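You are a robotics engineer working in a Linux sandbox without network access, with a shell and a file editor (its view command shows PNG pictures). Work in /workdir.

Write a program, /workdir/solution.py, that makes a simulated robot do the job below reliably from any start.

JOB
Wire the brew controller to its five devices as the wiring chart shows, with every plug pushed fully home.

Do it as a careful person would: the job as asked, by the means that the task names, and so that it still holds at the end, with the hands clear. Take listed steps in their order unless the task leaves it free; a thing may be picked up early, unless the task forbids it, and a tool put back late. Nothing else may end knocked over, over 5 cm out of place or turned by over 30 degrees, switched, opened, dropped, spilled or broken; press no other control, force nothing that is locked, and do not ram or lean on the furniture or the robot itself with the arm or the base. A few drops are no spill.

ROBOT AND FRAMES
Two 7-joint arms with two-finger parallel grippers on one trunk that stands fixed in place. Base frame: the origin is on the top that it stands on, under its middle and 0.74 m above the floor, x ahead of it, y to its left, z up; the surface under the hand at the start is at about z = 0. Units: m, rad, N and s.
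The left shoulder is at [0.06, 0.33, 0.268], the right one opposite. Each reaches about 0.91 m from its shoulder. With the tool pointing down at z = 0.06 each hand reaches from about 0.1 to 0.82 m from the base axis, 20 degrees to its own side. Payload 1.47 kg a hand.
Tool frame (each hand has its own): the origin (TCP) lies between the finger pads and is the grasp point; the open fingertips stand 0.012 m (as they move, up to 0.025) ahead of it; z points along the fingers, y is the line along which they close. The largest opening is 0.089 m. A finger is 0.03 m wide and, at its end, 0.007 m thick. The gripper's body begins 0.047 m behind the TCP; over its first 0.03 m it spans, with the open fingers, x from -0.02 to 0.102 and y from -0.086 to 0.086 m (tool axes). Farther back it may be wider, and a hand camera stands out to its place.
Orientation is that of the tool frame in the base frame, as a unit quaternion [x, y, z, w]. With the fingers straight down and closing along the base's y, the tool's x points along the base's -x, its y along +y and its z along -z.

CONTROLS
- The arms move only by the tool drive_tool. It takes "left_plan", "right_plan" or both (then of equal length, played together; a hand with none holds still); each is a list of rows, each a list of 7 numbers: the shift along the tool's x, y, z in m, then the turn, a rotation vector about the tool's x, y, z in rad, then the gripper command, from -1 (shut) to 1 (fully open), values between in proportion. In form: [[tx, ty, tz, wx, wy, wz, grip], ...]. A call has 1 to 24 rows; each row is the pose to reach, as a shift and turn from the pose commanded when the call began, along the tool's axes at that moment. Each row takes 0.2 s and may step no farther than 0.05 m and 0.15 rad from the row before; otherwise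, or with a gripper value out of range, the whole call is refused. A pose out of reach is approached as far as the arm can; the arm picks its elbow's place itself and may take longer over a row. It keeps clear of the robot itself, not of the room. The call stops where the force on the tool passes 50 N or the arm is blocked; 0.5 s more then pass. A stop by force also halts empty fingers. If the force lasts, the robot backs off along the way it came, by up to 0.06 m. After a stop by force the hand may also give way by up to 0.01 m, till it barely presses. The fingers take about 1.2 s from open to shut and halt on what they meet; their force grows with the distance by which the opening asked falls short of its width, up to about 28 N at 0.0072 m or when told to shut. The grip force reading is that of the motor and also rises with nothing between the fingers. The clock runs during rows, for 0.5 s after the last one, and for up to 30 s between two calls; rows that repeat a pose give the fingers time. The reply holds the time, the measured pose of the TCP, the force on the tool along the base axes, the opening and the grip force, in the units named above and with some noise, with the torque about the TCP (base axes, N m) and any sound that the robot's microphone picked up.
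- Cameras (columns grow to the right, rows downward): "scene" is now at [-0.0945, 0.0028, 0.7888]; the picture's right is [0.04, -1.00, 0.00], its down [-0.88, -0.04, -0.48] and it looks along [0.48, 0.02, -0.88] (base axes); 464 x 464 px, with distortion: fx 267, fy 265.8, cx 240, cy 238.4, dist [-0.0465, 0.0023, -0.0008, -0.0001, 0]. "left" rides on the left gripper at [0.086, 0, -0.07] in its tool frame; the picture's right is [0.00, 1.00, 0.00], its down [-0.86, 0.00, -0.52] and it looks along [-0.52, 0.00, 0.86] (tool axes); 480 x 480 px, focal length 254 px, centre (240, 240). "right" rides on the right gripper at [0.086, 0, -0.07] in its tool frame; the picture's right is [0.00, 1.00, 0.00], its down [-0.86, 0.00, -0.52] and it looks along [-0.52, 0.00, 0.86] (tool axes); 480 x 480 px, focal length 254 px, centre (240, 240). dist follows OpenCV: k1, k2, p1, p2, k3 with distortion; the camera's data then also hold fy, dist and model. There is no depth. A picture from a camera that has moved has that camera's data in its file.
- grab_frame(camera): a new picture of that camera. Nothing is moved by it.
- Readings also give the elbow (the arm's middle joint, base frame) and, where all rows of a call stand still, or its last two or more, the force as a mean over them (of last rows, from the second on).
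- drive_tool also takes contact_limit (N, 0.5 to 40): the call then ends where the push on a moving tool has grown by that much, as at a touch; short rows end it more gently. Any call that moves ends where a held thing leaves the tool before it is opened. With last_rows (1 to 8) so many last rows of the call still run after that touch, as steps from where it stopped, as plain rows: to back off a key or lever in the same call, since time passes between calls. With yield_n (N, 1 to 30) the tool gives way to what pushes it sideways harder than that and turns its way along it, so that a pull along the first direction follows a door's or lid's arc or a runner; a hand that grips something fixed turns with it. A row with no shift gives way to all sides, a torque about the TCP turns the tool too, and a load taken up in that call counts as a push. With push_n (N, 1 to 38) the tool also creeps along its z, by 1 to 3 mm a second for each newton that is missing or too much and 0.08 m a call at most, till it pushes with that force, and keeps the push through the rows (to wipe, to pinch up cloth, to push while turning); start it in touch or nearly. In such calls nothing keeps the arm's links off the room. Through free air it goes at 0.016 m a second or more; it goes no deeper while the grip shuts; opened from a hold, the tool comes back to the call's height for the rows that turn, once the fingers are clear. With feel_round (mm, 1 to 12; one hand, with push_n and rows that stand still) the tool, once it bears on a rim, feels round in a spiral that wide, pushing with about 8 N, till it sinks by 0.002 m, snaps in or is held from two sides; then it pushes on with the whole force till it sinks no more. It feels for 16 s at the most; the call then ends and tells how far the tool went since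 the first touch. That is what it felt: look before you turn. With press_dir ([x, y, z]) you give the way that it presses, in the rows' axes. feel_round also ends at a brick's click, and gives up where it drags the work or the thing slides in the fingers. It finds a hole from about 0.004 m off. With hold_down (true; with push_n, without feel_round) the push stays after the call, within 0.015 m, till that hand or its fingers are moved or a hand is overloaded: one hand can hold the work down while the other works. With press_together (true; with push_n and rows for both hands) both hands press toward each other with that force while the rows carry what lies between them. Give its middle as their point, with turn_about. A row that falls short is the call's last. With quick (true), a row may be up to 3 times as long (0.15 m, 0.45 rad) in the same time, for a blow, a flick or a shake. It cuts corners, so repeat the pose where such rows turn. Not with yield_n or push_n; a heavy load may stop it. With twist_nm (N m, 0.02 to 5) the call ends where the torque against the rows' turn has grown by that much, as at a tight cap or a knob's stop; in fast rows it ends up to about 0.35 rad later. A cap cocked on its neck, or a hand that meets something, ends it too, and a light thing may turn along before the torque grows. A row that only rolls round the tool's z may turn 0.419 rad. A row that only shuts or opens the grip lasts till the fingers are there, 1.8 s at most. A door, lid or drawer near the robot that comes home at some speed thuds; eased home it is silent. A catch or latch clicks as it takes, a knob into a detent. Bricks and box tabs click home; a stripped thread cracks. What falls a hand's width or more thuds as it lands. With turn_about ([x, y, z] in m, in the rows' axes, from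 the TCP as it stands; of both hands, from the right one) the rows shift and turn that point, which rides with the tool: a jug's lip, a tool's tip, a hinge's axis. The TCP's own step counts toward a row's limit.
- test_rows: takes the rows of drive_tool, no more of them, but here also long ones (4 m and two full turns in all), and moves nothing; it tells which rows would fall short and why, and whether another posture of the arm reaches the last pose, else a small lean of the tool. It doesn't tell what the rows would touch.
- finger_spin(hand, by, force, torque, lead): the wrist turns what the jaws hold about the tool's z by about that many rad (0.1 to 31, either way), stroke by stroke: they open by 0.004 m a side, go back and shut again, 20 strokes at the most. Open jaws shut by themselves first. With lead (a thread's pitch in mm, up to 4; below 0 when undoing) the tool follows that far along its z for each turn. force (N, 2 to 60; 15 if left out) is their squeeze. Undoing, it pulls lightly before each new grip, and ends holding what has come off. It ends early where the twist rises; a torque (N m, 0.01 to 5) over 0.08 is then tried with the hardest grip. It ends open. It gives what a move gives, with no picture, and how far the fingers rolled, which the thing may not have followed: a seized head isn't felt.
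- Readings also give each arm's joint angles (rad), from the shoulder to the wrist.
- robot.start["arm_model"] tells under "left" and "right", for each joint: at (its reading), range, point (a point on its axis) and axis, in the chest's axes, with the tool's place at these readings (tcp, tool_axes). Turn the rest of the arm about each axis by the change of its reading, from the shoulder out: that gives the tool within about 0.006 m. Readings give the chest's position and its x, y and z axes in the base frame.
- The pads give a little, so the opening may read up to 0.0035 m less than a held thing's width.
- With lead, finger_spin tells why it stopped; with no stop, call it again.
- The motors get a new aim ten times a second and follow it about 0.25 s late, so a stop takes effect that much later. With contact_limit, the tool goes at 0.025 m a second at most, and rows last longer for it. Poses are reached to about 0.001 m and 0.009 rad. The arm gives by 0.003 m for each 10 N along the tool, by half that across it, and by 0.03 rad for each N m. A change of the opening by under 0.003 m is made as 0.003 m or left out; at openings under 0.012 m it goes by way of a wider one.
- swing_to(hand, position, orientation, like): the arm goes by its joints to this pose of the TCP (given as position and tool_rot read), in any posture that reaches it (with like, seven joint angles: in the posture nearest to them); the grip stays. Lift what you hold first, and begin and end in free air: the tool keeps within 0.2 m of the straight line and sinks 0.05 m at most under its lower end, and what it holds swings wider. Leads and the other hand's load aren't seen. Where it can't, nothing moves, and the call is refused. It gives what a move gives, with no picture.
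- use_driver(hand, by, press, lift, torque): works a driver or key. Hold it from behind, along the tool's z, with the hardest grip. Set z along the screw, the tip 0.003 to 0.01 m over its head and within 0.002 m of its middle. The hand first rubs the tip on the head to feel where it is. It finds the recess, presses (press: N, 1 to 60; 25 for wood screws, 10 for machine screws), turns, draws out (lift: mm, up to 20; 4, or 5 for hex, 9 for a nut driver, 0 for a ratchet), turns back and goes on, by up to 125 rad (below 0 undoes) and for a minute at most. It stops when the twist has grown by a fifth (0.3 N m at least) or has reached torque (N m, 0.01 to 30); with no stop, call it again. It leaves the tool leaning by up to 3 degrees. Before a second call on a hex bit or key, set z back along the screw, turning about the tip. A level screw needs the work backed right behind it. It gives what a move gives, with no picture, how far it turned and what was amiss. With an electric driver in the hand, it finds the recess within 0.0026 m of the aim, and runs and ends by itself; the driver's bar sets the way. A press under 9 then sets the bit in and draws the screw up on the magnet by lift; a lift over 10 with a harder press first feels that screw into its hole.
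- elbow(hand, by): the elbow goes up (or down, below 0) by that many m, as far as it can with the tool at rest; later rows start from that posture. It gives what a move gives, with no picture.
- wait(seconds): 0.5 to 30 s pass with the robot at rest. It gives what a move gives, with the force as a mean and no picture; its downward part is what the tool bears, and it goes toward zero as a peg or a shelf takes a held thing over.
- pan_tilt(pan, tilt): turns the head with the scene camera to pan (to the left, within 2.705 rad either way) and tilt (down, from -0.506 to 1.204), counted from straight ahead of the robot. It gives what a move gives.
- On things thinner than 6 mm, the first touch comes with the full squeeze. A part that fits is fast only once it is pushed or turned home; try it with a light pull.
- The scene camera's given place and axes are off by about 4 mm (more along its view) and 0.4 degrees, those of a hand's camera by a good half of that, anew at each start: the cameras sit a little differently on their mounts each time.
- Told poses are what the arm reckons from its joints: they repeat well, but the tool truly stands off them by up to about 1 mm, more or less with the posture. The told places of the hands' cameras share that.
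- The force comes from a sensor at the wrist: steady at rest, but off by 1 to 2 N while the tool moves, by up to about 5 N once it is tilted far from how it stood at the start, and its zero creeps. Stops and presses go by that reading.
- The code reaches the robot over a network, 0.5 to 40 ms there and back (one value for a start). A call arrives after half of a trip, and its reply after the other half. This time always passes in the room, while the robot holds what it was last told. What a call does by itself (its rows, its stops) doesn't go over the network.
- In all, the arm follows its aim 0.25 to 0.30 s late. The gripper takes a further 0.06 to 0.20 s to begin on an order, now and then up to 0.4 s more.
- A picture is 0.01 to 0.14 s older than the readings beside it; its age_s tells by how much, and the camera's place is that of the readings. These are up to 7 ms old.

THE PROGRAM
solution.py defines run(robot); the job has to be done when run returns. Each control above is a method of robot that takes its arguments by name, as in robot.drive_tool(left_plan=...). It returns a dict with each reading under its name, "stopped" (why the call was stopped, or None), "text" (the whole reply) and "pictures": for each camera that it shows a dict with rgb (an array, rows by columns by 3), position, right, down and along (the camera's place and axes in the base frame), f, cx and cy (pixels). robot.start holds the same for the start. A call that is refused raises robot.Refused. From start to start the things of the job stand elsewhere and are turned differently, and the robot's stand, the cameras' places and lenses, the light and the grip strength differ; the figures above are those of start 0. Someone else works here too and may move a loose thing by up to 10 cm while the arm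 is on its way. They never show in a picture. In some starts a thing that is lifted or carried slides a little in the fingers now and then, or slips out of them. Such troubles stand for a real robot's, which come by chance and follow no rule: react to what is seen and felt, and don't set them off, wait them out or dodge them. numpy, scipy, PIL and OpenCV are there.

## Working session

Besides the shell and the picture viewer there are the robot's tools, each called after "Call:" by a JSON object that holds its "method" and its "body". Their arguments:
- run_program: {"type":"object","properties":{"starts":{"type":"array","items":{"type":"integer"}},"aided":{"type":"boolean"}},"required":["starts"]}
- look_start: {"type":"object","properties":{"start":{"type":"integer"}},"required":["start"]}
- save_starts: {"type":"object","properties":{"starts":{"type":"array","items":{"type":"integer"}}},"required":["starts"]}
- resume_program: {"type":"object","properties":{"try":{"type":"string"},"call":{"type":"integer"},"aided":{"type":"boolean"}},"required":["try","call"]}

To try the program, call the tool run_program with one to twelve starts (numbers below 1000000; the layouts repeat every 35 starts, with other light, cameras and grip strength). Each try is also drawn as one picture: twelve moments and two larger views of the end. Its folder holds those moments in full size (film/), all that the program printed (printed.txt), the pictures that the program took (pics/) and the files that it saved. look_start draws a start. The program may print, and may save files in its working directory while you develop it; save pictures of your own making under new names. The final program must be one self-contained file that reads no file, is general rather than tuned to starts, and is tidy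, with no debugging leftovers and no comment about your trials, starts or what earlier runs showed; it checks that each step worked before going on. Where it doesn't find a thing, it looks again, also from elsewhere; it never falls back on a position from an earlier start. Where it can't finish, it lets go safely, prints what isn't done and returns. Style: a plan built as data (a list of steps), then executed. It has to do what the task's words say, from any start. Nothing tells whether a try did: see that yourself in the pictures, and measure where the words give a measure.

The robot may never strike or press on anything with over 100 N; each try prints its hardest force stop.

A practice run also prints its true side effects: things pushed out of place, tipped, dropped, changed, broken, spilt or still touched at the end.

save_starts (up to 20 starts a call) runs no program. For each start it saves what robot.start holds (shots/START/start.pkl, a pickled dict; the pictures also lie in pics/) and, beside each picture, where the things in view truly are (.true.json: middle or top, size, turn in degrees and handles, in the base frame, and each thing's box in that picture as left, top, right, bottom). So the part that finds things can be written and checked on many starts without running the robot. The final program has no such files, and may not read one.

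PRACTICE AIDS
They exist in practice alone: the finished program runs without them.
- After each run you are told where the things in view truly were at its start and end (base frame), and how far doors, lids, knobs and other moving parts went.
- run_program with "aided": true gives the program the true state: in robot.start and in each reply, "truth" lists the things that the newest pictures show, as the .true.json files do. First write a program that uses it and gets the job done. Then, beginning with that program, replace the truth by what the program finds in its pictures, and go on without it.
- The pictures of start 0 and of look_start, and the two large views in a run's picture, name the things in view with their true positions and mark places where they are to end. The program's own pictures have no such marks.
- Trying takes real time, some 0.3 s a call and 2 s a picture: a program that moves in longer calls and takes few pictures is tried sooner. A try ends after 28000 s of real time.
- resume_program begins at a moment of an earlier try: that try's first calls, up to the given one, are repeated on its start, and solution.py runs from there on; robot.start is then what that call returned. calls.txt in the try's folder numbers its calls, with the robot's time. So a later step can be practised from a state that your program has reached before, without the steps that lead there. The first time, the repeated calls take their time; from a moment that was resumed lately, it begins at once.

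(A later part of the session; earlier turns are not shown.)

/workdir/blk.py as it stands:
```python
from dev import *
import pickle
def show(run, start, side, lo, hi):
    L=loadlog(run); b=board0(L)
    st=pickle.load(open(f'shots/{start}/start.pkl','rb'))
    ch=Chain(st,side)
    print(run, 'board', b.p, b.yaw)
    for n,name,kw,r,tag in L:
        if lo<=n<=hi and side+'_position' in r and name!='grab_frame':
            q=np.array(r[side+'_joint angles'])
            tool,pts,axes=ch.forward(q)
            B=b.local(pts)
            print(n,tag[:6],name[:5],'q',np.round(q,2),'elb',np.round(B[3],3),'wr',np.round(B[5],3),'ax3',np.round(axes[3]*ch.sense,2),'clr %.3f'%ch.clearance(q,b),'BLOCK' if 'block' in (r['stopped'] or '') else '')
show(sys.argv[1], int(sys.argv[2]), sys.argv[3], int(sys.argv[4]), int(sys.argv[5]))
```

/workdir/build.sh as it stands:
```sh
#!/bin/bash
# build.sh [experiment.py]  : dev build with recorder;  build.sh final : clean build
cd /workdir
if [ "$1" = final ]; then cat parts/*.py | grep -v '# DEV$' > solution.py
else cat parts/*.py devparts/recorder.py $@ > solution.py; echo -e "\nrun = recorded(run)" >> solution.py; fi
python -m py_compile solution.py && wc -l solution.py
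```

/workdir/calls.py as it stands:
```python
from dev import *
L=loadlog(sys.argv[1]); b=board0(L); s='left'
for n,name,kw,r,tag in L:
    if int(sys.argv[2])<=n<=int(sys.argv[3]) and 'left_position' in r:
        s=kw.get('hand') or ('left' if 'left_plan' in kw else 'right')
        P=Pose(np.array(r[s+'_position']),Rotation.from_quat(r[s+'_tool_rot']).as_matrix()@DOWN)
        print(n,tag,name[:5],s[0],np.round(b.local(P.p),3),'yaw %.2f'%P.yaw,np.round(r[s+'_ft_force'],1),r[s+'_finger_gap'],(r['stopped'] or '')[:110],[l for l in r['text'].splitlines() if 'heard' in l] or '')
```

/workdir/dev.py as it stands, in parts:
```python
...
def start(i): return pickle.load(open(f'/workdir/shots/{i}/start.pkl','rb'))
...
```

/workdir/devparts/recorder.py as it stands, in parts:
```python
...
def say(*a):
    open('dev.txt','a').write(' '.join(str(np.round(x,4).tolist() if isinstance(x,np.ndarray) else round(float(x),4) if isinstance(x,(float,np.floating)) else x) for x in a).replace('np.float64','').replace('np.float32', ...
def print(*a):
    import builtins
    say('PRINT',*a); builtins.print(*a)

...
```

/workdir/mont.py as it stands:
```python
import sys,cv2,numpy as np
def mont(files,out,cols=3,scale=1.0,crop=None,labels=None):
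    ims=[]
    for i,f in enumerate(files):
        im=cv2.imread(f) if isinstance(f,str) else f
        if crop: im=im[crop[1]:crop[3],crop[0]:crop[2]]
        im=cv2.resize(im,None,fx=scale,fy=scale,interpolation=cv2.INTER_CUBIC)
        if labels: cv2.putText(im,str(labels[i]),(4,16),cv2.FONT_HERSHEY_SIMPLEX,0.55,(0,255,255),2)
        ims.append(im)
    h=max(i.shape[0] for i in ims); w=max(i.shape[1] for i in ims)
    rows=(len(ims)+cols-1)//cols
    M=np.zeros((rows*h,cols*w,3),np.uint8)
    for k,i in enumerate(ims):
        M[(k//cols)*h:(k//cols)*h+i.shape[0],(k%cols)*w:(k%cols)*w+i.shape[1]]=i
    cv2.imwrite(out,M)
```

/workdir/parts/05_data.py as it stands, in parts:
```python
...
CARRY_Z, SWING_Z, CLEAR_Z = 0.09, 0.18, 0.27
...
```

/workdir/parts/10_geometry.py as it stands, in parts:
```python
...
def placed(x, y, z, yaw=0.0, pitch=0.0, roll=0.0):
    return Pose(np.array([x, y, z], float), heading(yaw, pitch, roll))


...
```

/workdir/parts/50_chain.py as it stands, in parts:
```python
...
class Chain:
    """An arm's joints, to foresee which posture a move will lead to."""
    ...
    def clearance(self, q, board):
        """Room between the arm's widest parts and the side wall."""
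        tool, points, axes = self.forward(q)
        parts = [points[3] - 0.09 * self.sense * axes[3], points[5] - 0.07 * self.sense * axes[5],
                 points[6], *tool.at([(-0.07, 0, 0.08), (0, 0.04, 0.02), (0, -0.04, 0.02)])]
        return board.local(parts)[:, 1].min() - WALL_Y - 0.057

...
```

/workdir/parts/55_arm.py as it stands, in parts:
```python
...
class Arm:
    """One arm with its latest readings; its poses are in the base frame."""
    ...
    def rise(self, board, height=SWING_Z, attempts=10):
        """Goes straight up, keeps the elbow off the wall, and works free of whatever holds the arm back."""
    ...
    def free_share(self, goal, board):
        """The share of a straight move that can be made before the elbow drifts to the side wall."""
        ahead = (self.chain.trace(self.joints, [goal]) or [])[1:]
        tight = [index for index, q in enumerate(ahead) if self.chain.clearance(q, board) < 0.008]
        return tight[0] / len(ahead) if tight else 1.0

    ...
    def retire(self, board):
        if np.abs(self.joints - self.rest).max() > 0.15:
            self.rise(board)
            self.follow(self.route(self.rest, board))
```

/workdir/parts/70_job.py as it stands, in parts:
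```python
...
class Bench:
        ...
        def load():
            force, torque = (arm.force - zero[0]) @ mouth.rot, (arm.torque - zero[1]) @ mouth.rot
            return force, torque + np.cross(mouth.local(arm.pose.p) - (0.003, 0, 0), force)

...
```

Call:
{"method": "resume_program", "body": {"try": "041_start203", "call": 924}}

```text
start 203: the program ran to its end; ended at 2150 s after 265 calls; force stops 0; side effects: none; picture: runs/049_start203/film.png
truly, at the start (base frame, m): red lead middle [0.246, 0.343, 0.003]; red plug middle [0.375, 0.312, 0.007], turned -118.0 degrees; red plug middle [0.343, 0.252, 0.007], turned -118.0 degrees; black lead middle [0.331, 0.212, 0.003]; black plug middle [0.467, 0.214, 0.007], turned -110.0 degrees; black plug middle [0.444, 0.151, 0.007], turned -110.0 degrees; blue lead middle [0.349, 0.03, 0.003]; blue plug middle [0.48, 0.066, 0.007], turned -89.0 degrees; blue plug middle [0.48, -0.002, 0.007], turned -89.0 degrees; white lead middle [0.24, -0.001, 0.004]; white plug middle [0.365, 0.047, 0.007], turned -82.0 degrees; white plug middle [0.371, -0.021, 0.007], turned -84.0 degrees; yellow lead middle [0.296, -0.177, 0.003]; yellow plug middle [0.396, -0.086, 0.007], turned -63.0 degrees; yellow plug middle [0.427, -0.147, 0.007], turned -63.0 degrees; airlock bell middle [0.355, 0.435, 0.019], turned -90.0 degrees
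truly, at the end (base frame, m): red lead middle [0.376, 0.172, 0.02]; red plug middle [0.502, 0.228, 0.042], turned -90.0 degrees; red plug middle [0.501, 0.124, 0.041], turned -90.0 degrees; black lead middle [0.391, 0.208, 0.019]; black plug middle [0.501, 0.34, 0.042], turned -90.0 degrees; black plug middle [0.502, 0.087, 0.042], turned -90.0 degrees; blue lead middle [0.393, -0.113, 0.02]; blue plug middle [0.504, 0.013, 0.042], turned -90.0 degrees; blue plug middle [0.504, -0.252, 0.042], turned -90.0 degrees; white lead middle [0.379, -0.05, 0.03]; white plug middle [0.501, -0.024, 0.042], turned -90.0 degrees; white plug middle [0.501, -0.102, 0.042], turned -90.0 degrees; yellow lead middle [0.387, -0.066, 0.021]; yellow plug middle [0.504, 0.05, 0.042], turned -90.0 degrees; yellow plug middle [0.504, -0.182, 0.042], turned -90.0 degrees; airlock bell middle [0.355, 0.435, 0.019], turned -90.0 degrees
The white plug for FAN needs another try: the plug doesn't go home.
The white plug for FAN needs another try: the plug doesn't go home.
All ten plugs are home.
```

```bash
cd /workdir && cut -c1-160 runs/049_start203/dev.txt; python calls.py runs/049_start203 0 100000 | grep -c -i block; python blk.py runs/049_start203 203 right 40 49 | cut -c1-200; python blk.py runs/049_start203 203 right 0 10000 | awk '{for(i=1;i<=NF;i++) if($i=="clr") print $(i+1)}' | sort -n | head -3
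```

```text
== 11 white FAN [-0.2109, -0.2273] -0.79  unseen []
  choose 25 left cost 1.28 mess 0.00 grip -0.020     pitch 0.30 to None
  choose 30 left cost 1.20 mess 0.00 grip -0.020     pitch 0.30 to None
  stay 0.0006 0.025 1.179 1.1959
  gap 0.0212 [0.0004, 0.0001, -0.0001]
SEATED 37 ['HEATER', 'controller HEAT', 'BATTERY', 'controller POWER', 'controller TEMP', 'TEMP', 'controller pH', 'pH', 'controller FAN']
== 48 white FAN [-0.2106, -0.2268] -0.81  unseen []
  choose 65 left cost 1.39 mess 0.00 grip -0.020    roll 0.33 pitch 0.30 to None
  choose 71 left cost 1.67 mess 0.00 grip -0.014    roll 0.33 pitch 0.55 to None
  stay 0.0024 0.015 1.6557 1.6739
  gap 0.0141 [0.0002, 0.0005, 0.0002]
SEATED 79 ['HEATER', 'controller HEAT', 'BATTERY', 'controller POWER', 'controller TEMP', 'TEMP', 'controller pH', 'pH', 'controller FAN']
== 91 white FAN [-0.2109, -0.2302] -0.96  unseen []
  choose 107 right cost 1.10 mess 0.00 grip -0.020    roll -0.33 pitch 0.30 to None
  choose 111 right cost 1.25 mess 0.00 grip -0.014    roll -0.33 pitch 0.55 to None
  stay 0.0027 0.015 1.0145 1.2473
  gap 0.0185 [-0.0006, -0.0004, 0.0003]
   touch [0.0, 0.5, 0.4] [0.1, 0.1, 0.0] [-0.7, -0.3, 0.3] 
   felt [1.9, -1.4, -5.5] [1.0, 1.8, -0.2] [-5.5, 0.5, 0.8] 
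PRINT The white plug for FAN needs another try: the plug doesn't go home.
== 143 white FAN [-0.1996, -0.2336] -0.87  unseen []
  choose 162 right cost 1.05 mess 0.00 grip -0.020    roll -0.33 pitch 0.30 to None
  choose 166 right cost 0.97 mess 0.00 grip -0.020    roll -0.33 pitch 0.30 to None
  stay 0.0005 0.01 0.8596 0.9733
  gap 0.0176 [-0.0002, 0.0006, -0.0002]
   touch [-0.8, 0.5, -0.4] [0.2, 0.2, 0.2] [-0.3, 0.0, 0.1] 
   felt [-0.9, 8.8, 1.1] [0.2, 0.8, 0.5] [-6.5, 2.2, 0.0] 
PRINT The white plug for FAN needs another try: the plug doesn't go home.
== 200 white FAN [-0.1975, -0.2324] -0.83  unseen []
  choose 219 right cost 1.39 mess 0.00 grip -0.020  (0.0, -0.012, 0.013)  roll -0.33 pitch 0.30 to None
  choose 223 right cost 1.62 mess 0.00 grip -0.014  (0.0, -0.012, 0.013)  roll -0.33 pitch 0.55 to None
  stay 0.002 0.01 0.9063 1.2273
  gap 0.0172 [-0.0, 0.0004, 0.0004]
   touch [-0.5, -0.2, 0.2] [-0.3, -0.3, 0.1] [-1.6, 0.2, 0.0] 
   felt [3.8, -0.9, 1.7] [1.3, 2.3, -0.4] [-7.0, 0.2, -3.4] 
   pushed [8.7, -0.4, 1.9] [0.0, -0.3, 0.3] [-17.4, -0.2, -0.2] ['heard: snap']
SEATED 252 ['HEATER', 'controller HEAT', 'BATTERY', 'controller POWER', 'controller TEMP', 'TEMP', 'controller pH', 'pH', 'controller FAN', 'FAN']
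seat 263 ('HEATER', 0.0005, 0.85) ('controller HEAT', 0.0005, 0.83) ('BATTERY', 0.0025, 0.8) ('controller POWER', 0.0015, 0.66) ('controller TEMP', -0.0005, 0.7
PRINT All ten plugs are home.
0
runs/049_start203 board [0.517 0.052 0.   ] -0.011999999999999946
40 survey drive q [-0.11 -0.44  0.17  2.    0.09  1.6  -2.59] elb [-0.531 -0.371  0.555] wr [-0.19  -0.346  0.636] ax3 [-0.04  1.   -0.07] clr 0.037 
42 survey swing q [-0.11 -0.44  0.17  2.    0.09  1.6  -2.59] elb [-0.531 -0.371  0.555] wr [-0.19  -0.346  0.636] ax3 [-0.04  1.   -0.07] clr 0.037 
43 survey drive q [-0.11 -0.44  0.17  2.    0.09  1.6  -2.59] elb [-0.531 -0.371  0.555] wr [-0.19  -0.346  0.636] ax3 [-0.04  1.   -0.07] clr 0.037 
45 survey swing q [-0.11 -0.44  0.17  2.    0.09  1.6  -2.59] elb [-0.531 -0.371  0.555] wr [-0.19  -0.346  0.636] ax3 [-0.04  1.   -0.07] clr 0.037 
46 survey swing q [ 0.15  0.11  0.12  1.85  0.05  1.43 -2.88] elb [-0.372 -0.368  0.554] wr [-0.039 -0.27   0.497] ax3 [-0.27  0.96  0.01] clr 0.044 
47 survey drive q [ 0.15  0.11  0.12  1.85  0.05  1.43 -2.88] elb [-0.372 -0.368  0.554] wr [-0.039 -0.27   0.497] ax3 [-0.27  0.96  0.01] clr 0.044 
49 side w swing q [ 0.14 -0.06  0.11  1.99  0.13  1.43 -1.72] elb [-0.421 -0.377  0.564] wr [-0.084 -0.287  0.517] ax3 [-0.25  0.97 -0.01] clr 0.034 
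0.024
0.024
0.029
```

```bash
cd /workdir && cat > devparts/_rise.py <<'EOF'

def run(robot):
    first = pickle.load(open('/workdir/shots/203/start.pkl', 'rb'))
    robot.start = {**first, **robot.start, 'pictures': first['pictures']}
    board = placed(0.514, 0.05, 0, 0.0)
    arm = Arm(robot, 'right'); arm.opening = arm.gap
    say('before', arm.joints, arm.pose.p, arm.chain.clearance(arm.joints, board))
    arm.rise(board, CLEAR_Z)
    say('after', arm.joints, arm.pose.p, arm.chain.clearance(arm.joints, board))
    arm.retire(board)
EOF
./build.sh devparts/_rise.py; sed -n '965,970p' runs/048_start203/calls.txt
```

```text
1782 solution.py
965 1723.0 s drive_tool
966 1724.3 s drive_tool
967 1725.7 s drive_tool
968 1730.8 s drive_tool
969 1732.1 s elbow
970 1732.9 s drive_tool
```

Call:
{"method": "resume_program", "body": {"try": "048_start203", "call": 967}}

```text
start 203: the program ran to its end; ended at 1740 s after 4 calls; force stops 0; side effects: none; picture: runs/050_start203/film.png
truly, at the start (base frame, m): red lead middle [0.246, 0.343, 0.003]; red plug middle [0.375, 0.312, 0.007], turned -118.0 degrees; red plug middle [0.343, 0.252, 0.007], turned -118.0 degrees; black lead middle [0.331, 0.212, 0.003]; black plug middle [0.467, 0.214, 0.007], turned -110.0 degrees; black plug middle [0.444, 0.151, 0.007], turned -110.0 degrees; blue lead middle [0.349, 0.03, 0.003]; blue plug middle [0.48, 0.066, 0.007], turned -89.0 degrees; blue plug middle [0.48, -0.002, 0.007], turned -89.0 degrees; white lead middle [0.24, -0.001, 0.004]; white plug middle [0.365, 0.047, 0.007], turned -82.0 degrees; white plug middle [0.371, -0.021, 0.007], turned -84.0 degrees; yellow lead middle [0.296, -0.177, 0.003]; yellow plug middle [0.396, -0.086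, 0.007], turned -63.0 degrees; yellow plug middle [0.427, -0.147, 0.007], turned -63.0 degrees; airlock bell middle [0.355, 0.435, 0.019], turned -90.0 degrees
truly, at the end (base frame, m): red lead middle [0.376, 0.172, 0.02]; black lead middle [0.391, 0.208, 0.019]; blue lead middle [0.393, -0.113, 0.02]; blue plug middle [0.504, 0.013, 0.042], turned -90.0 degrees; blue plug middle [0.504, -0.252, 0.042], turned -90.0 degrees; white lead middle [0.324, -0.023, 0.011]; white plug middle [0.501, -0.024, 0.042], turned -90.0 degrees; white plug middle [0.3, -0.164, 0.016], turned -141.0 degrees; yellow lead middle [0.387, -0.066, 0.02]; yellow plug middle [0.504, 0.05, 0.042], turned -90.0 degrees; yellow plug middle [0.504, -0.182, 0.042], turned -90.0 degrees; airlock bell middle [0.355, 0.435, 0.019], turned -90.0 degrees; airlock bell middle [0.445, 0.435, 0.019], turned -90.0 degrees; airlock bell middle [0.265, 0.435, 0.019], turned -90.0 degrees; airlock lid middle [0.355, 0.512, 0.011], turned -90.0 degrees; airlock lid middle [0.445, 0.512, 0.011], turned -90.0 degrees
```

```bash
cd /workdir && cat runs/050_start203/dev.txt; python - <<'EOF'
from dev import *
L=pickle.load(open('runs/050_start203/log.pkl','rb')); ch=Chain(start(203),'right'); b=placed(0.517,0.052,0,-0.012)
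for n,name,kw,r,tag in L:
    q=np.array(r['right_joint angles']); print(n,name,np.round(q,2),r['right_position'],round(ch.clearance(q,b),3),r.get('stopped'))
EOF
```

```text
before [0.333, -0.168, 0.379, 2.941, -0.757, 0.314, -1.271] [0.2889, -0.1573, 0.0297] 0.0677
after [0.143, -0.93, 0.543, 2.608, 0.192, 1.213, -2.222] [0.2892, -0.1582, 0.2703] 0.0428
0 start [ 0.33 -0.17  0.38  2.94 -0.76  0.31 -1.27] [0.2889, -0.1573, 0.0297] 0.061 None
1 drive_tool [ 0.61 -0.49  0.2   2.95 -0.34  0.6  -1.62] [0.2888, -0.1576, 0.0981] 0.003 None
2 elbow [ 0.12 -0.64  0.85  2.95  0.32  0.6  -2.08] [0.2892, -0.1576, 0.0983] 0.079 None
3 drive_tool [ 0.14 -0.93  0.54  2.61  0.19  1.21 -2.22] [0.2892, -0.1582, 0.2703] 0.033 None
4 swing_to [-0.1  -0.45  0.16  2.    0.09  1.59 -2.59] [0.3944, -0.2845, 0.3878] 0.037 None
```

```bash
cd /workdir && sed -i 's/self.chain.clearance(q, board) < 0.008\]/self.chain.clearance(q, board) < 0.014]/' parts/55_arm.py && ./build.sh final && awk 'length>120' solution.py; grep -n "say(\|dev_\|\.tag\|DEV\|open(\|pickle\|truth" solution.py; python -m pyflakes solution.py 2>/dev/null; cp solution.py old/final_e.py; rm -rf old/parts_v9; cp -r parts old/parts_v9; md5sum solution.py
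```

```text
1694 solution.py
5556fa52e8c1d84b9545cbd3aaf15482  solution.py
```

Call:
{"method": "run_program", "body": {"starts": [212,213,214,215,216,217,218,219,220,221,222,223]}}

```text
start 212: the program ran to its end; ended at 1257 s after 691 calls; force stops 0; side effects: none; picture: runs/051_start212/film.png
truly, at the start (base frame, m): red lead middle [0.215, 0.213, 0.003]; red plug middle [0.347, 0.226, 0.007], turned -99.0 degrees; red plug middle [0.336, 0.159, 0.007], turned -99.0 degrees; black lead middle [0.229, -0.066, 0.004]; black plug middle [0.336, 0.019, 0.007], turned -63.0 degrees; black plug middle [0.355, -0.045, 0.007], turned -69.0 degrees; blue lead middle [0.346, 0.0, 0.003]; blue plug middle [0.472, 0.048, 0.007], turned -83.0 degrees; blue plug middle [0.48, -0.019, 0.007], turned -84.0 degrees; white lead middle [0.303, -0.126, 0.004]; white plug middle [0.425, -0.156, 0.007], turned -126.0 degrees; white plug middle [0.403, -0.221, 0.007], turned -119.0 degrees; yellow lead middle [0.339, -0.182, 0.003]; yellow plug middle [0.467, -0.225, 0.007], turned -123.0 degrees; yellow plug middle [0.43, -0.282, 0.007], turned -123.0 degrees; airlock bell middle [0.355, 0.335, 0.019], turned -90.0 degrees
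truly, at the end (base frame, m): red lead middle [0.376, 0.072, 0.021]; red plug middle [0.502, 0.128, 0.042], turned -90.0 degrees; red plug middle [0.502, 0.024, 0.042], turned -90.0 degrees; black lead middle [0.39, 0.113, 0.021]; black plug middle [0.501, 0.24, 0.043], turned -89.0 degrees; black plug middle [0.502, -0.013, 0.042], turned -90.0 degrees; blue lead middle [0.43, -0.219, 0.034]; blue plug middle [0.504, -0.087, 0.042], turned -89.0 degrees; blue plug middle [0.504, -0.352, 0.042], turned -91.0 degrees; white lead middle [0.376, -0.159, 0.017]; white plug middle [0.501, -0.124, 0.042], turned -90.0 degrees; white plug middle [0.501, -0.202, 0.041], turned -90.0 degrees; yellow lead middle [0.388, -0.162, 0.021]; yellow plug middle [0.504, -0.05, 0.042], turned 14.0 degrees; yellow plug middle [0.504, -0.282, 0.042], turned -90.0 degrees; stick thermometer middle [0.455, 0.55, 0.067], turned -90.0 degrees
All ten plugs are home.

start 213: the program ran to its end; ended at 1030 s after 625 calls; force stops 0; side effects: none; picture: runs/051_start213/film.png
truly, at the start (base frame, m): red lead middle [0.297, 0.262, 0.005]; red plug middle [0.387, 0.359, 0.007], turned -53.0 degrees; red plug middle [0.421, 0.306, 0.007], turned -57.0 degrees; black lead middle [0.303, 0.259, 0.004]; black plug middle [0.443, 0.252, 0.007], turned -106.0 degrees; black plug middle [0.408, 0.189, 0.007], turned -105.0 degrees; blue lead middle [0.27, 0.131, 0.003]; blue plug middle [0.405, 0.146, 0.007], turned -98.0 degrees; blue plug middle [0.395, 0.078, 0.007], turned -98.0 degrees; white lead middle [0.202, 0.007, 0.003]; white plug middle [0.324, 0.061, 0.007], turned -81.0 degrees; white plug middle [0.334, -0.007, 0.007], turned -81.0 degrees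; yellow lead middle [0.241, -0.284, 0.003]; yellow plug middle [0.333, -0.184, 0.007], turned -57.0 degrees; yellow plug middle [0.369, -0.241, 0.007], turned -57.0 degrees; wiring chart middle [0.671, -0.013, 0.133], turned -92.0 degrees
truly, at the end (base frame, m): red lead middle [0.326, 0.17, 0.018]; red plug middle [0.451, 0.228, 0.041], turned -90.0 degrees; red plug middle [0.452, 0.124, 0.042], turned -90.0 degrees; black lead middle [0.34, 0.213, 0.022]; black plug middle [0.452, 0.34, 0.042], turned -90.0 degrees; black plug middle [0.451, 0.087, 0.042], turned -91.0 degrees; blue lead middle [0.379, -0.12, 0.031]; blue plug middle [0.454, 0.013, 0.042], turned -89.0 degrees; blue plug middle [0.454, -0.252, 0.042], turned -90.0 degrees; white lead middle [0.326, -0.063, 0.017]; white plug middle [0.451, -0.024, 0.042], turned -90.0 degrees; white plug middle [0.451, -0.102, 0.042], turned -90.0 degrees; yellow lead middle [0.337, -0.066, 0.021]; yellow plug middle [0.454, 0.05, 0.042], turned -90.0 degrees; yellow plug middle [0.454, -0.182, 0.042], turned -90.0 degrees; airlock bell middle [0.395, 0.435, 0.019], turned -90.0 degrees
The red plug for HEATER needs another try: the fingers can't get down round the lead.
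All ten plugs are home.

start 214: the program ran to its end; ended at 1085 s after 629 calls; force stops 0; side effects: none; picture: runs/051_start214/film.png
truly, at the start (base frame, m): red lead middle [0.262, 0.257, 0.003]; red plug middle [0.391, 0.287, 0.007], turned -92.0 degrees; red plug middle [0.389, 0.219, 0.007], turned -92.0 degrees; black lead middle [0.211, 0.136, 0.003]; black plug middle [0.337, 0.095, 0.007], turned -123.0 degrees; black plug middle [0.3, 0.038, 0.007], turned -123.0 degrees; blue lead middle [0.24, -0.012, 0.003]; blue plug middle [0.376, 0.024, 0.007], turned -101.0 degrees; blue plug middle [0.363, -0.043, 0.007], turned -101.0 degrees; white lead middle [0.271, -0.157, 0.007]; white plug middle [0.396, -0.119, 0.007], turned -90.0 degrees; white plug middle [0.396, -0.187, 0.007], turned -91.0 degrees; yellow lead middle [0.173, -0.185, 0.003]; yellow plug middle [0.307, -0.195, 0.007], turned -109.0 degrees; yellow plug middle [0.285, -0.259, 0.007], turned -109.0 degrees; wiring chart middle [0.626, 0.012, 0.133], turned -89.0 degrees
truly, at the end (base frame, m): red lead middle [0.306, 0.11, 0.03]; red plug middle [0.402, 0.128, 0.042], turned -91.0 degrees; red plug middle [0.401, 0.025, 0.042], turned -92.0 degrees; black lead middle [0.295, 0.1, 0.02]; black plug middle [0.401, 0.24, 0.041], turned -90.0 degrees; black plug middle [0.401, -0.013, 0.041], turned -90.0 degrees; blue lead middle [0.316, -0.222, 0.034]; blue plug middle [0.404, -0.087, 0.042], turned -90.0 degrees; blue plug middle [0.404, -0.352, 0.042], turned -90.0 degrees; white lead middle [0.278, -0.164, 0.02]; white plug middle [0.401, -0.124, 0.041], turned -89.0 degrees; white plug middle [0.401, -0.202, 0.043], turned -90.0 degrees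; yellow lead middle [0.287, -0.166, 0.02]; yellow plug middle [0.404, -0.05, 0.042], turned -90.0 degrees; yellow plug middle [0.404, -0.282, 0.042], turned -90.0 degrees; stick thermometer middle [0.355, 0.55, 0.067], turned -90.0 degrees
The white plug for FAN needs another try: the plug doesn't go home.
All ten plugs are home.

start 215: the program ran to its end; ended at 1029 s after 615 calls; force stops 0; side effects: none; picture: runs/051_start215/film.png
truly, at the start (base frame, m): red lead middle [0.25, 0.275, 0.003]; red plug middle [0.38, 0.248, 0.007], turned -117.0 degrees; red plug middle [0.349, 0.187, 0.007], turned -117.0 degrees; black lead middle [0.353, 0.18, 0.003]; black plug middle [0.464, 0.254, 0.007], turned -71.0 degrees; black plug middle [0.486, 0.19, 0.007], turned -71.0 degrees; blue lead middle [0.277, 0.022, 0.003]; blue plug middle [0.41, 0.046, 0.007], turned -94.0 degrees; blue plug middle [0.405, -0.022, 0.007], turned -94.0 degrees; white lead middle [0.321, -0.124, 0.004]; white plug middle [0.442, -0.073, 0.007], turned -76.0 degrees; white plug middle [0.453, -0.138, 0.007], turned -86.0 degrees; yellow lead middle [0.275, -0.201, 0.003]; yellow plug middle [0.409, -0.202, 0.007], turned -102.0 degrees; yellow plug middle [0.393, -0.267, 0.007], turned -105.0 degrees; airlock bell middle [0.355, 0.435, 0.019], turned -90.0 degrees
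truly, at the end (base frame, m): red lead middle [0.377, 0.167, 0.019]; red plug middle [0.502, 0.228, 0.042], turned -90.0 degrees; red plug middle [0.501, 0.124, 0.042], turned -90.0 degrees; black lead middle [0.389, 0.215, 0.023]; black plug middle [0.501, 0.34, 0.042], turned -89.0 degrees; black plug middle [0.502, 0.087, 0.042], turned -90.0 degrees; blue lead middle [0.393, -0.109, 0.022]; blue plug middle [0.504, 0.013, 0.042], turned -90.0 degrees; blue plug middle [0.504, -0.252, 0.042], turned -91.0 degrees; white lead middle [0.376, -0.057, 0.017]; white plug middle [0.501, -0.024, 0.042], turned -90.0 degrees; white plug middle [0.501, -0.102, 0.041], turned -90.0 degrees; yellow lead middle [0.388, -0.075, 0.023]; yellow plug middle [0.504, 0.05, 0.042], turned -89.0 degrees; yellow plug middle [0.504, -0.182, 0.042], turned -90.0 degrees; airlock bell middle [0.355, 0.435, 0.019], turned -90.0 degrees
All ten plugs are home.

start 216: the program ran to its end; ended at 1040 s after 613 calls; force stops 0; side effects: none; picture: runs/051_start216/film.png
truly, at the start (base frame, m): red lead middle [0.169, 0.222, 0.003]; red plug middle [0.294, 0.265, 0.007], turned -86.0 degrees; red plug middle [0.299, 0.197, 0.007], turned -86.0 degrees; black lead middle [0.303, 0.127, 0.003]; black plug middle [0.429, 0.167, 0.007], turned -87.0 degrees; black plug middle [0.433, 0.099, 0.007], turned -87.0 degrees; blue lead middle [0.23, -0.008, 0.003]; blue plug middle [0.365, 0.001, 0.007], turned -101.0 degrees; blue plug middle [0.352, -0.066, 0.007], turned -101.0 degrees; white lead middle [0.248, -0.159, 0.003]; white plug middle [0.37, -0.108, 0.007], turned -82.0 degrees; white plug middle [0.379, -0.175, 0.007], turned -82.0 degrees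; yellow lead middle [0.248, -0.33, 0.003]; yellow plug middle [0.346, -0.238, 0.007], turned -61.0 degrees; yellow plug middle [0.378, -0.298, 0.007], turned -61.0 degrees; airlock bell middle [0.395, 0.385, 0.019], turned -90.0 degrees
truly, at the end (base frame, m): red lead middle [0.326, 0.122, 0.021]; red plug middle [0.451, 0.178, 0.043], turned -90.0 degrees; red plug middle [0.452, 0.074, 0.042], turned -90.0 degrees; black lead middle [0.34, 0.163, 0.02]; black plug middle [0.452, 0.29, 0.042], turned -90.0 degrees; black plug middle [0.452, 0.037, 0.042], turned -90.0 degrees; blue lead middle [0.342, -0.167, 0.022]; blue plug middle [0.454, -0.037, 0.042], turned -90.0 degrees; blue plug middle [0.454, -0.302, 0.042], turned -90.0 degrees; white lead middle [0.326, -0.119, 0.018]; white plug middle [0.451, -0.074, 0.042], turned -89.0 degrees; white plug middle [0.451, -0.152, 0.042], turned -90.0 degrees; yellow lead middle [0.337, -0.12, 0.023]; yellow plug middle [0.454, 0.0, 0.042], turned -89.0 degrees; yellow plug middle [0.454, -0.232, 0.042], turned -90.0 degrees; airlock bell middle [0.395, 0.385, 0.019], turned -90.0 degrees
All ten plugs are home.

start 217: the program ran to its end; ended at 1123 s after 631 calls; force stops 0; side effects: none; picture: runs/051_start217/film.png
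truly, at the start (base frame, m): red lead middle [0.365, 0.258, 0.003]; red plug middle [0.496, 0.276, 0.007], turned -97.0 degrees; red plug middle [0.488, 0.208, 0.007], turned -97.0 degrees; black lead middle [0.25, 0.093, 0.003]; black plug middle [0.382, 0.075, 0.007], turned -113.0 degrees; black plug middle [0.355, 0.012, 0.007], turned -113.0 degrees; blue lead middle [0.334, 0.051, 0.004]; blue plug middle [0.468, 0.057, 0.007], turned -106.0 degrees; blue plug middle [0.449, -0.009, 0.007], turned -106.0 degrees; white lead middle [0.34, -0.136, 0.003]; white plug middle [0.471, -0.117, 0.007], turned -96.0 degrees; white plug middle [0.464, -0.184, 0.007], turned -97.0 degrees; yellow lead middle [0.324, -0.357, 0.003]; yellow plug middle [0.421, -0.263, 0.007], turned -61.0 degrees; yellow plug middle [0.454, -0.323, 0.007], turned -61.0 degrees; wiring chart middle [0.731, 0.0, 0.133], turned -90.0 degrees
truly, at the end (base frame, m): red lead middle [0.376, 0.129, 0.02]; red plug middle [0.501, 0.178, 0.042], turned -90.0 degrees; red plug middle [0.502, 0.074, 0.042], turned -90.0 degrees; black lead middle [0.441, 0.188, 0.028]; black plug middle [0.502, 0.29, 0.042], turned -90.0 degrees; black plug middle [0.502, 0.038, 0.042], turned -91.0 degrees; blue lead middle [0.391, -0.172, 0.022]; blue plug middle [0.504, -0.037, 0.042], turned -90.0 degrees; blue plug middle [0.504, -0.302, 0.042], turned -90.0 degrees; white lead middle [0.376, -0.107, 0.018]; white plug middle [0.501, -0.074, 0.042], turned -90.0 degrees; white plug middle [0.501, -0.151, 0.042], turned -91.0 degrees; yellow lead middle [0.389, -0.123, 0.021]; yellow plug middle [0.504, 0.0, 0.042], turned -90.0 degrees; yellow plug middle [0.504, -0.232, 0.042], turned -90.0 degrees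; airlock bell middle [0.355, 0.385, 0.019], turned -90.0 degrees
All ten plugs are home.

start 218: the program ran to its end; ended at 1105 s after 644 calls; force stops 0; side effects: none; picture: runs/051_start218/film.png
truly, at the start (base frame, m): red lead middle [0.252, 0.285, 0.003]; red plug middle [0.364, 0.357, 0.007], turned -72.0 degrees; red plug middle [0.385, 0.292, 0.007], turned -72.0 degrees; black lead middle [0.293, 0.097, 0.003]; black plug middle [0.38, 0.198, 0.007], turned -56.0 degrees; black plug middle [0.418, 0.14, 0.007], turned -56.0 degrees; blue lead middle [0.35, -0.078, 0.003]; blue plug middle [0.44, 0.023, 0.007], turned -57.0 degrees; blue plug middle [0.478, -0.034, 0.007], turned -57.0 degrees; white lead middle [0.225, 0.0, 0.003]; white plug middle [0.36, 0.016, 0.007], turned -92.0 degrees; white plug middle [0.346, -0.019, 0.007], turned -89.0 degrees; yellow lead middle [0.227, -0.12, 0.004]; yellow plug middle [0.359, -0.152, 0.007], turned -118.0 degrees; yellow plug middle [0.325, -0.211, 0.007], turned -120.0 degrees; airlock bell middle [0.355, 0.435, 0.019], turned -90.0 degrees
truly, at the end (base frame, m): red lead middle [0.397, 0.131, 0.028]; red plug middle [0.501, 0.227, 0.042], turned -88.0 degrees; red plug middle [0.502, 0.124, 0.042], turned 172.0 degrees; black lead middle [0.39, 0.212, 0.02]; black plug middle [0.502, 0.34, 0.042], turned -90.0 degrees; black plug middle [0.502, 0.087, 0.042], turned -90.0 degrees; blue lead middle [0.395, -0.102, 0.021]; blue plug middle [0.504, 0.013, 0.042], turned -90.0 degrees; blue plug middle [0.504, -0.251, 0.042], turned -91.0 degrees; white lead middle [0.395, -0.012, 0.021]; white plug middle [0.501, -0.024, 0.042], turned -90.0 degrees; white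 plug middle [0.501, -0.102, 0.042], turned -91.0 degrees; yellow lead middle [0.388, -0.072, 0.021]; yellow plug middle [0.504, 0.05, 0.042], turned -89.0 degrees; yellow plug middle [0.504, -0.182, 0.042], turned -90.0 degrees; airlock bell middle [0.355, 0.435, 0.019], turned -90.0 degrees
The red plug for controller HEAT needs another try: the fingers don't hold the lead as they should.
All ten plugs are home.

start 219: the program ran to its end; ended at 1218 s after 698 calls; force stops 0; side effects: none; picture: runs/051_start219/film.png
truly, at the start (base frame, m): red lead middle [0.357, 0.233, 0.003]; red plug middle [0.492, 0.23, 0.007], turned -109.0 degrees; red plug middle [0.469, 0.165, 0.007], turned -109.0 degrees; black lead middle [0.288, 0.071, 0.003]; black plug middle [0.421, 0.076, 0.007], turned -103.0 degrees; black plug middle [0.406, 0.01, 0.007], turned -103.0 degrees; blue lead middle [0.31, -0.081, 0.003]; blue plug middle [0.443, -0.056, 0.007], turned -94.0 degrees; blue plug middle [0.438, -0.124, 0.007], turned -94.0 degrees; white lead middle [0.282, -0.245, 0.003]; white plug middle [0.397, -0.178, 0.007], turned -75.0 degrees; white plug middle [0.415, -0.244, 0.007], turned -75.0 degrees; yellow lead middle [0.327, -0.402, 0.003]; yellow plug middle [0.459, -0.376, 0.007], turned -94.0 degrees; yellow plug middle [0.455, -0.444, 0.007], turned -94.0 degrees; airlock bell middle [0.355, 0.285, 0.019], turned -90.0 degrees
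truly, at the end (base frame, m): red lead middle [0.391, 0.014, 0.019]; red plug middle [0.5, 0.078, 0.041], turned -88.0 degrees; red plug middle [0.502, -0.026, 0.042], turned -91.0 degrees; black lead middle [0.389, 0.063, 0.024]; black plug middle [0.502, 0.19, 0.042], turned -90.0 degrees; black plug middle [0.502, -0.063, 0.042], turned -90.0 degrees; blue lead middle [0.393, -0.263, 0.024]; blue plug middle [0.504, -0.137, 0.042], turned -90.0 degrees; blue plug middle [0.504, -0.402, 0.042], turned -91.0 degrees; white lead middle [0.377, -0.224, 0.016]; white plug middle [0.501, -0.174, 0.042], turned -90.0 degrees; white plug middle [0.501, -0.252, 0.042], turned -90.0 degrees; yellow lead middle [0.39, -0.229, 0.022]; yellow plug middle [0.504, -0.1, 0.042], turned -90.0 degrees; yellow plug middle [0.504, -0.332, 0.042], turned -90.0 degrees; stick thermometer middle [0.455, 0.5, 0.067], turned -90.0 degrees
The yellow plug for controller TEMP needs another try: the fingers can't get down round the lead.
All ten plugs are home.

start 220: the program ran to its end; ended at 1305 s after 783 calls; force stops 0; side effects: none; picture: runs/051_start220/film.png
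truly, at the start (base frame, m): red lead middle [0.287, 0.328, 0.003]; red plug middle [0.416, 0.361, 0.007], turned -91.0 degrees; red plug middle [0.415, 0.293, 0.007], turned -91.0 degrees; black lead middle [0.217, 0.064, 0.003]; black plug middle [0.34, 0.115, 0.007], turned -82.0 degrees; black plug middle [0.348, 0.047, 0.007], turned -82.0 degrees; blue lead middle [0.346, 0.011, 0.005]; blue plug middle [0.459, 0.08, 0.007], turned -72.0 degrees; blue plug middle [0.481, 0.015, 0.007], turned -72.0 degrees; white lead middle [0.325, -0.071, 0.003]; white plug middle [0.45, -0.025, 0.007], turned -85.0 degrees; white plug middle [0.456, -0.093, 0.007], turned -85.0 degrees; yellow lead middle [0.337, -0.294, 0.003]; yellow plug middle [0.427, -0.194, 0.007], turned -56.0 degrees; yellow plug middle [0.465, -0.251, 0.007], turned -57.0 degrees; airlock bell middle [0.355, 0.435, 0.019], turned -90.0 degrees
truly, at the end (base frame, m): red lead middle [0.393, 0.164, 0.016]; red plug middle [0.501, 0.228, 0.042], turned -89.0 degrees; red plug middle [0.502, 0.124, 0.042], turned -90.0 degrees; black lead middle [0.39, 0.212, 0.02]; black plug middle [0.501, 0.34, 0.041], turned -90.0 degrees; black plug middle [0.502, 0.087, 0.042], turned -90.0 degrees; blue lead middle [0.391, -0.112, 0.022]; blue plug middle [0.504, 0.013, 0.042], turned -90.0 degrees; blue plug middle [0.504, -0.252, 0.042], turned -90.0 degrees; white lead middle [0.377, -0.051, 0.018]; white plug middle [0.501, -0.024, 0.041], turned -90.0 degrees; white plug middle [0.501, -0.102, 0.042], turned -90.0 degrees; yellow lead middle [0.389, -0.075, 0.021]; yellow plug middle [0.504, 0.05, 0.042], turned -90.0 degrees; yellow plug middle [0.504, -0.182, 0.042], turned -90.0 degrees; airlock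 bell middle [0.355, 0.435, 0.019], turned -90.0 degrees
All ten plugs are home.

start 221: the program ran to its end; ended at 1086 s after 619 calls; force stops 0; side effects: none; picture: runs/051_start221/film.png
truly, at the start (base frame, m): red lead middle [0.274, 0.178, 0.003]; red plug middle [0.395, 0.234, 0.007], turned -80.0 degrees; red plug middle [0.407, 0.167, 0.007], turned -80.0 degrees; black lead middle [0.223, 0.036, 0.005]; black plug middle [0.342, 0.098, 0.007], turned -79.0 degrees; black plug middle [0.354, 0.025, 0.007], turned -76.0 degrees; blue lead middle [0.306, 0.03, 0.004]; blue plug middle [0.441, 0.042, 0.007], turned -101.0 degrees; blue plug middle [0.428, -0.025, 0.007], turned -91.0 degrees; white lead middle [0.235, -0.21, 0.003]; white plug middle [0.327, -0.114, 0.007], turned -59.0 degrees; white plug middle [0.362, -0.172, 0.007], turned -59.0 degrees; yellow lead middle [0.284, -0.407, 0.003]; yellow plug middle [0.393, -0.327, 0.007], turned -69.0 degrees; yellow plug middle [0.418, -0.391, 0.007], turned -69.0 degrees; wiring chart middle [0.673, -0.171, 0.133], turned -91.0 degrees
truly, at the end (base frame, m): red lead middle [0.352, 0.039, 0.024]; red plug middle [0.452, 0.128, 0.042], turned -89.0 degrees; red plug middle [0.452, 0.024, 0.042], turned -90.0 degrees; black lead middle [0.34, 0.114, 0.021]; black plug middle [0.452, 0.24, 0.042], turned -90.0 degrees; black plug middle [0.452, -0.013, 0.042], turned -90.0 degrees; blue lead middle [0.387, -0.241, 0.03]; blue plug middle [0.454, -0.087, 0.042], turned -89.0 degrees; blue plug middle [0.454, -0.352, 0.042], turned -90.0 degrees; white lead middle [0.326, -0.165, 0.017]; white plug middle [0.451, -0.124, 0.042], turned -89.0 degrees; white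 plug middle [0.451, -0.202, 0.042], turned -90.0 degrees; yellow lead middle [0.375, -0.153, 0.03]; yellow plug middle [0.454, -0.05, 0.042], turned -90.0 degrees; yellow plug middle [0.454, -0.282, 0.042], turned -91.0 degrees; stick thermometer middle [0.405, 0.55, 0.067], turned -90.0 degrees
All ten plugs are home.

start 222: the program ran to its end; ended at 1147 s after 677 calls; force stops 0; side effects: none; picture: runs/051_start222/film.png
truly, at the start (base frame, m): red lead middle [0.29, 0.157, 0.003]; red plug middle [0.416, 0.199, 0.007], turned -87.0 degrees; red plug middle [0.42, 0.131, 0.007], turned -87.0 degrees; black lead middle [0.273, 0.127, 0.003]; black plug middle [0.401, 0.164, 0.007], turned -89.0 degrees; black plug middle [0.402, 0.096, 0.007], turned -89.0 degrees; blue lead middle [0.29, -0.005, 0.003]; blue plug middle [0.41, 0.057, 0.007], turned -77.0 degrees; blue plug middle [0.426, -0.009, 0.007], turned -77.0 degrees; white lead middle [0.173, -0.009, 0.004]; white plug middle [0.308, -0.022, 0.009], turned -109.0 degrees; white plug middle [0.28, -0.078, 0.007], turned -107.0 degrees; yellow lead middle [0.19, -0.233, 0.003]; yellow plug middle [0.324, -0.237, 0.007], turned -106.0 degrees; yellow plug middle [0.306, -0.302, 0.007], turned -106.0 degrees; airlock bell middle [0.305, 0.385, 0.019], turned -90.0 degrees
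truly, at the end (base frame, m): red lead middle [0.327, 0.118, 0.019]; red plug middle [0.452, 0.178, 0.042], turned -90.0 degrees; red plug middle [0.452, 0.074, 0.042], turned -90.0 degrees; black lead middle [0.34, 0.165, 0.023]; black plug middle [0.452, 0.29, 0.042], turned -90.0 degrees; black plug middle [0.452, 0.037, 0.042], turned -90.0 degrees; blue lead middle [0.343, -0.161, 0.024]; blue plug middle [0.454, -0.037, 0.042], turned -90.0 degrees; blue plug middle [0.454, -0.302, 0.042], turned -90.0 degrees; white lead middle [0.326, -0.108, 0.017]; white plug middle [0.451, -0.074, 0.042], turned -90.0 degrees; white plug middle [0.451, -0.152, 0.042], turned -91.0 degrees; yellow lead middle [0.34, -0.126, 0.025]; yellow plug middle [0.454, 0.0, 0.042], turned -93.0 degrees; yellow plug middle [0.454, -0.232, 0.042], turned -90.0 degrees; airlock bell middle [0.395, 0.385, 0.019], turned -90.0 degrees
The yellow plug for controller TEMP needs another try: the fingers can't get down round the lead.
The yellow plug for controller TEMP needs another try: the fingers can't get down round the lead.
All ten plugs are home.

start 223: the program ran to its end; ended at 1018 s after 636 calls; force stops 0; side effects: none; picture: runs/051_start223/film.png
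truly, at the start (base frame, m): red lead middle [0.184, 0.188, 0.003]; red plug middle [0.3, 0.253, 0.007], turned -76.0 degrees; red plug middle [0.317, 0.187, 0.007], turned -76.0 degrees; black lead middle [0.254, 0.099, 0.004]; black plug middle [0.38, 0.139, 0.007], turned -86.0 degrees; black plug middle [0.385, 0.071, 0.007], turned -88.0 degrees; blue lead middle [0.282, 0.031, 0.003]; blue plug middle [0.413, 0.0, 0.007], turned -111.0 degrees; blue plug middle [0.383, -0.059, 0.007], turned -118.0 degrees; white lead middle [0.298, -0.116, 0.004]; white plug middle [0.432, -0.122, 0.007], turned -108.0 degrees; white plug middle [0.41, -0.186, 0.007], turned -108.0 degrees; yellow lead middle [0.17, -0.113, 0.003]; yellow plug middle [0.302, -0.142, 0.007], turned -117.0 degrees; yellow plug middle [0.271, -0.203, 0.007], turned -117.0 degrees; wiring chart middle [0.673, -0.002, 0.133], turned -91.0 degrees
truly, at the end (base frame, m): red lead middle [0.326, 0.122, 0.02]; red plug middle [0.452, 0.178, 0.042], turned -90.0 degrees; red plug middle [0.452, 0.074, 0.042], turned -90.0 degrees; black lead middle [0.34, 0.162, 0.019]; black plug middle [0.452, 0.29, 0.042], turned -90.0 degrees; black plug middle [0.452, 0.037, 0.042], turned -90.0 degrees; blue lead middle [0.343, -0.158, 0.022]; blue plug middle [0.454, -0.037, 0.042], turned -90.0 degrees; blue plug middle [0.454, -0.302, 0.042], turned -91.0 degrees; white lead middle [0.326, -0.11, 0.02]; white plug middle [0.451, -0.074, 0.042], turned -90.0 degrees; white plug middle [0.451, -0.152, 0.042], turned -90.0 degrees; yellow lead middle [0.34, -0.131, 0.021]; yellow plug middle [0.454, 0.0, 0.042], turned -90.0 degrees; yellow plug middle [0.454, -0.232, 0.042], turned -90.0 degrees;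 airlock bell middle [0.395, 0.385, 0.019], turned -90.0 degrees
The white plug for controller FAN needs another try: the plug doesn't go home.
All ten plugs are home.
```

```bash
cd /workdir && md5sum solution.py old/final_e.py && cat chk.py && python chk.py 051 212 213 214 215 216 217
```

```text
5556fa52e8c1d84b9545cbd3aaf15482  solution.py
5556fa52e8c1d84b9545cbd3aaf15482  old/final_e.py
import sys,glob,cv2,numpy as np
# chk.py RUN : first and last film frame, plus the chart, for each start
rows=[]
for d in sorted(glob.glob('runs/%03d_*'%int(sys.argv[1])),key=lambda p:int(p.split('start')[1])):
    if len(sys.argv)>2 and d.split('start')[1] not in sys.argv[2:]: continue
    f=sorted(glob.glob(d+'/film/*.png')); a,b=cv2.imread(f[0]),cv2.imread(f[-1])
    r=np.hstack([cv2.resize(i[70:290,0:420],None,fx=1.6,fy=1.6,interpolation=cv2.INTER_CUBIC) for i in (a,b)])
    cv2.putText(r,d[5:],(5,20),0,0.7,(0,255,255),2); rows.append(r)
cv2.imwrite('tmp/a.png',np.vstack(rows))
```

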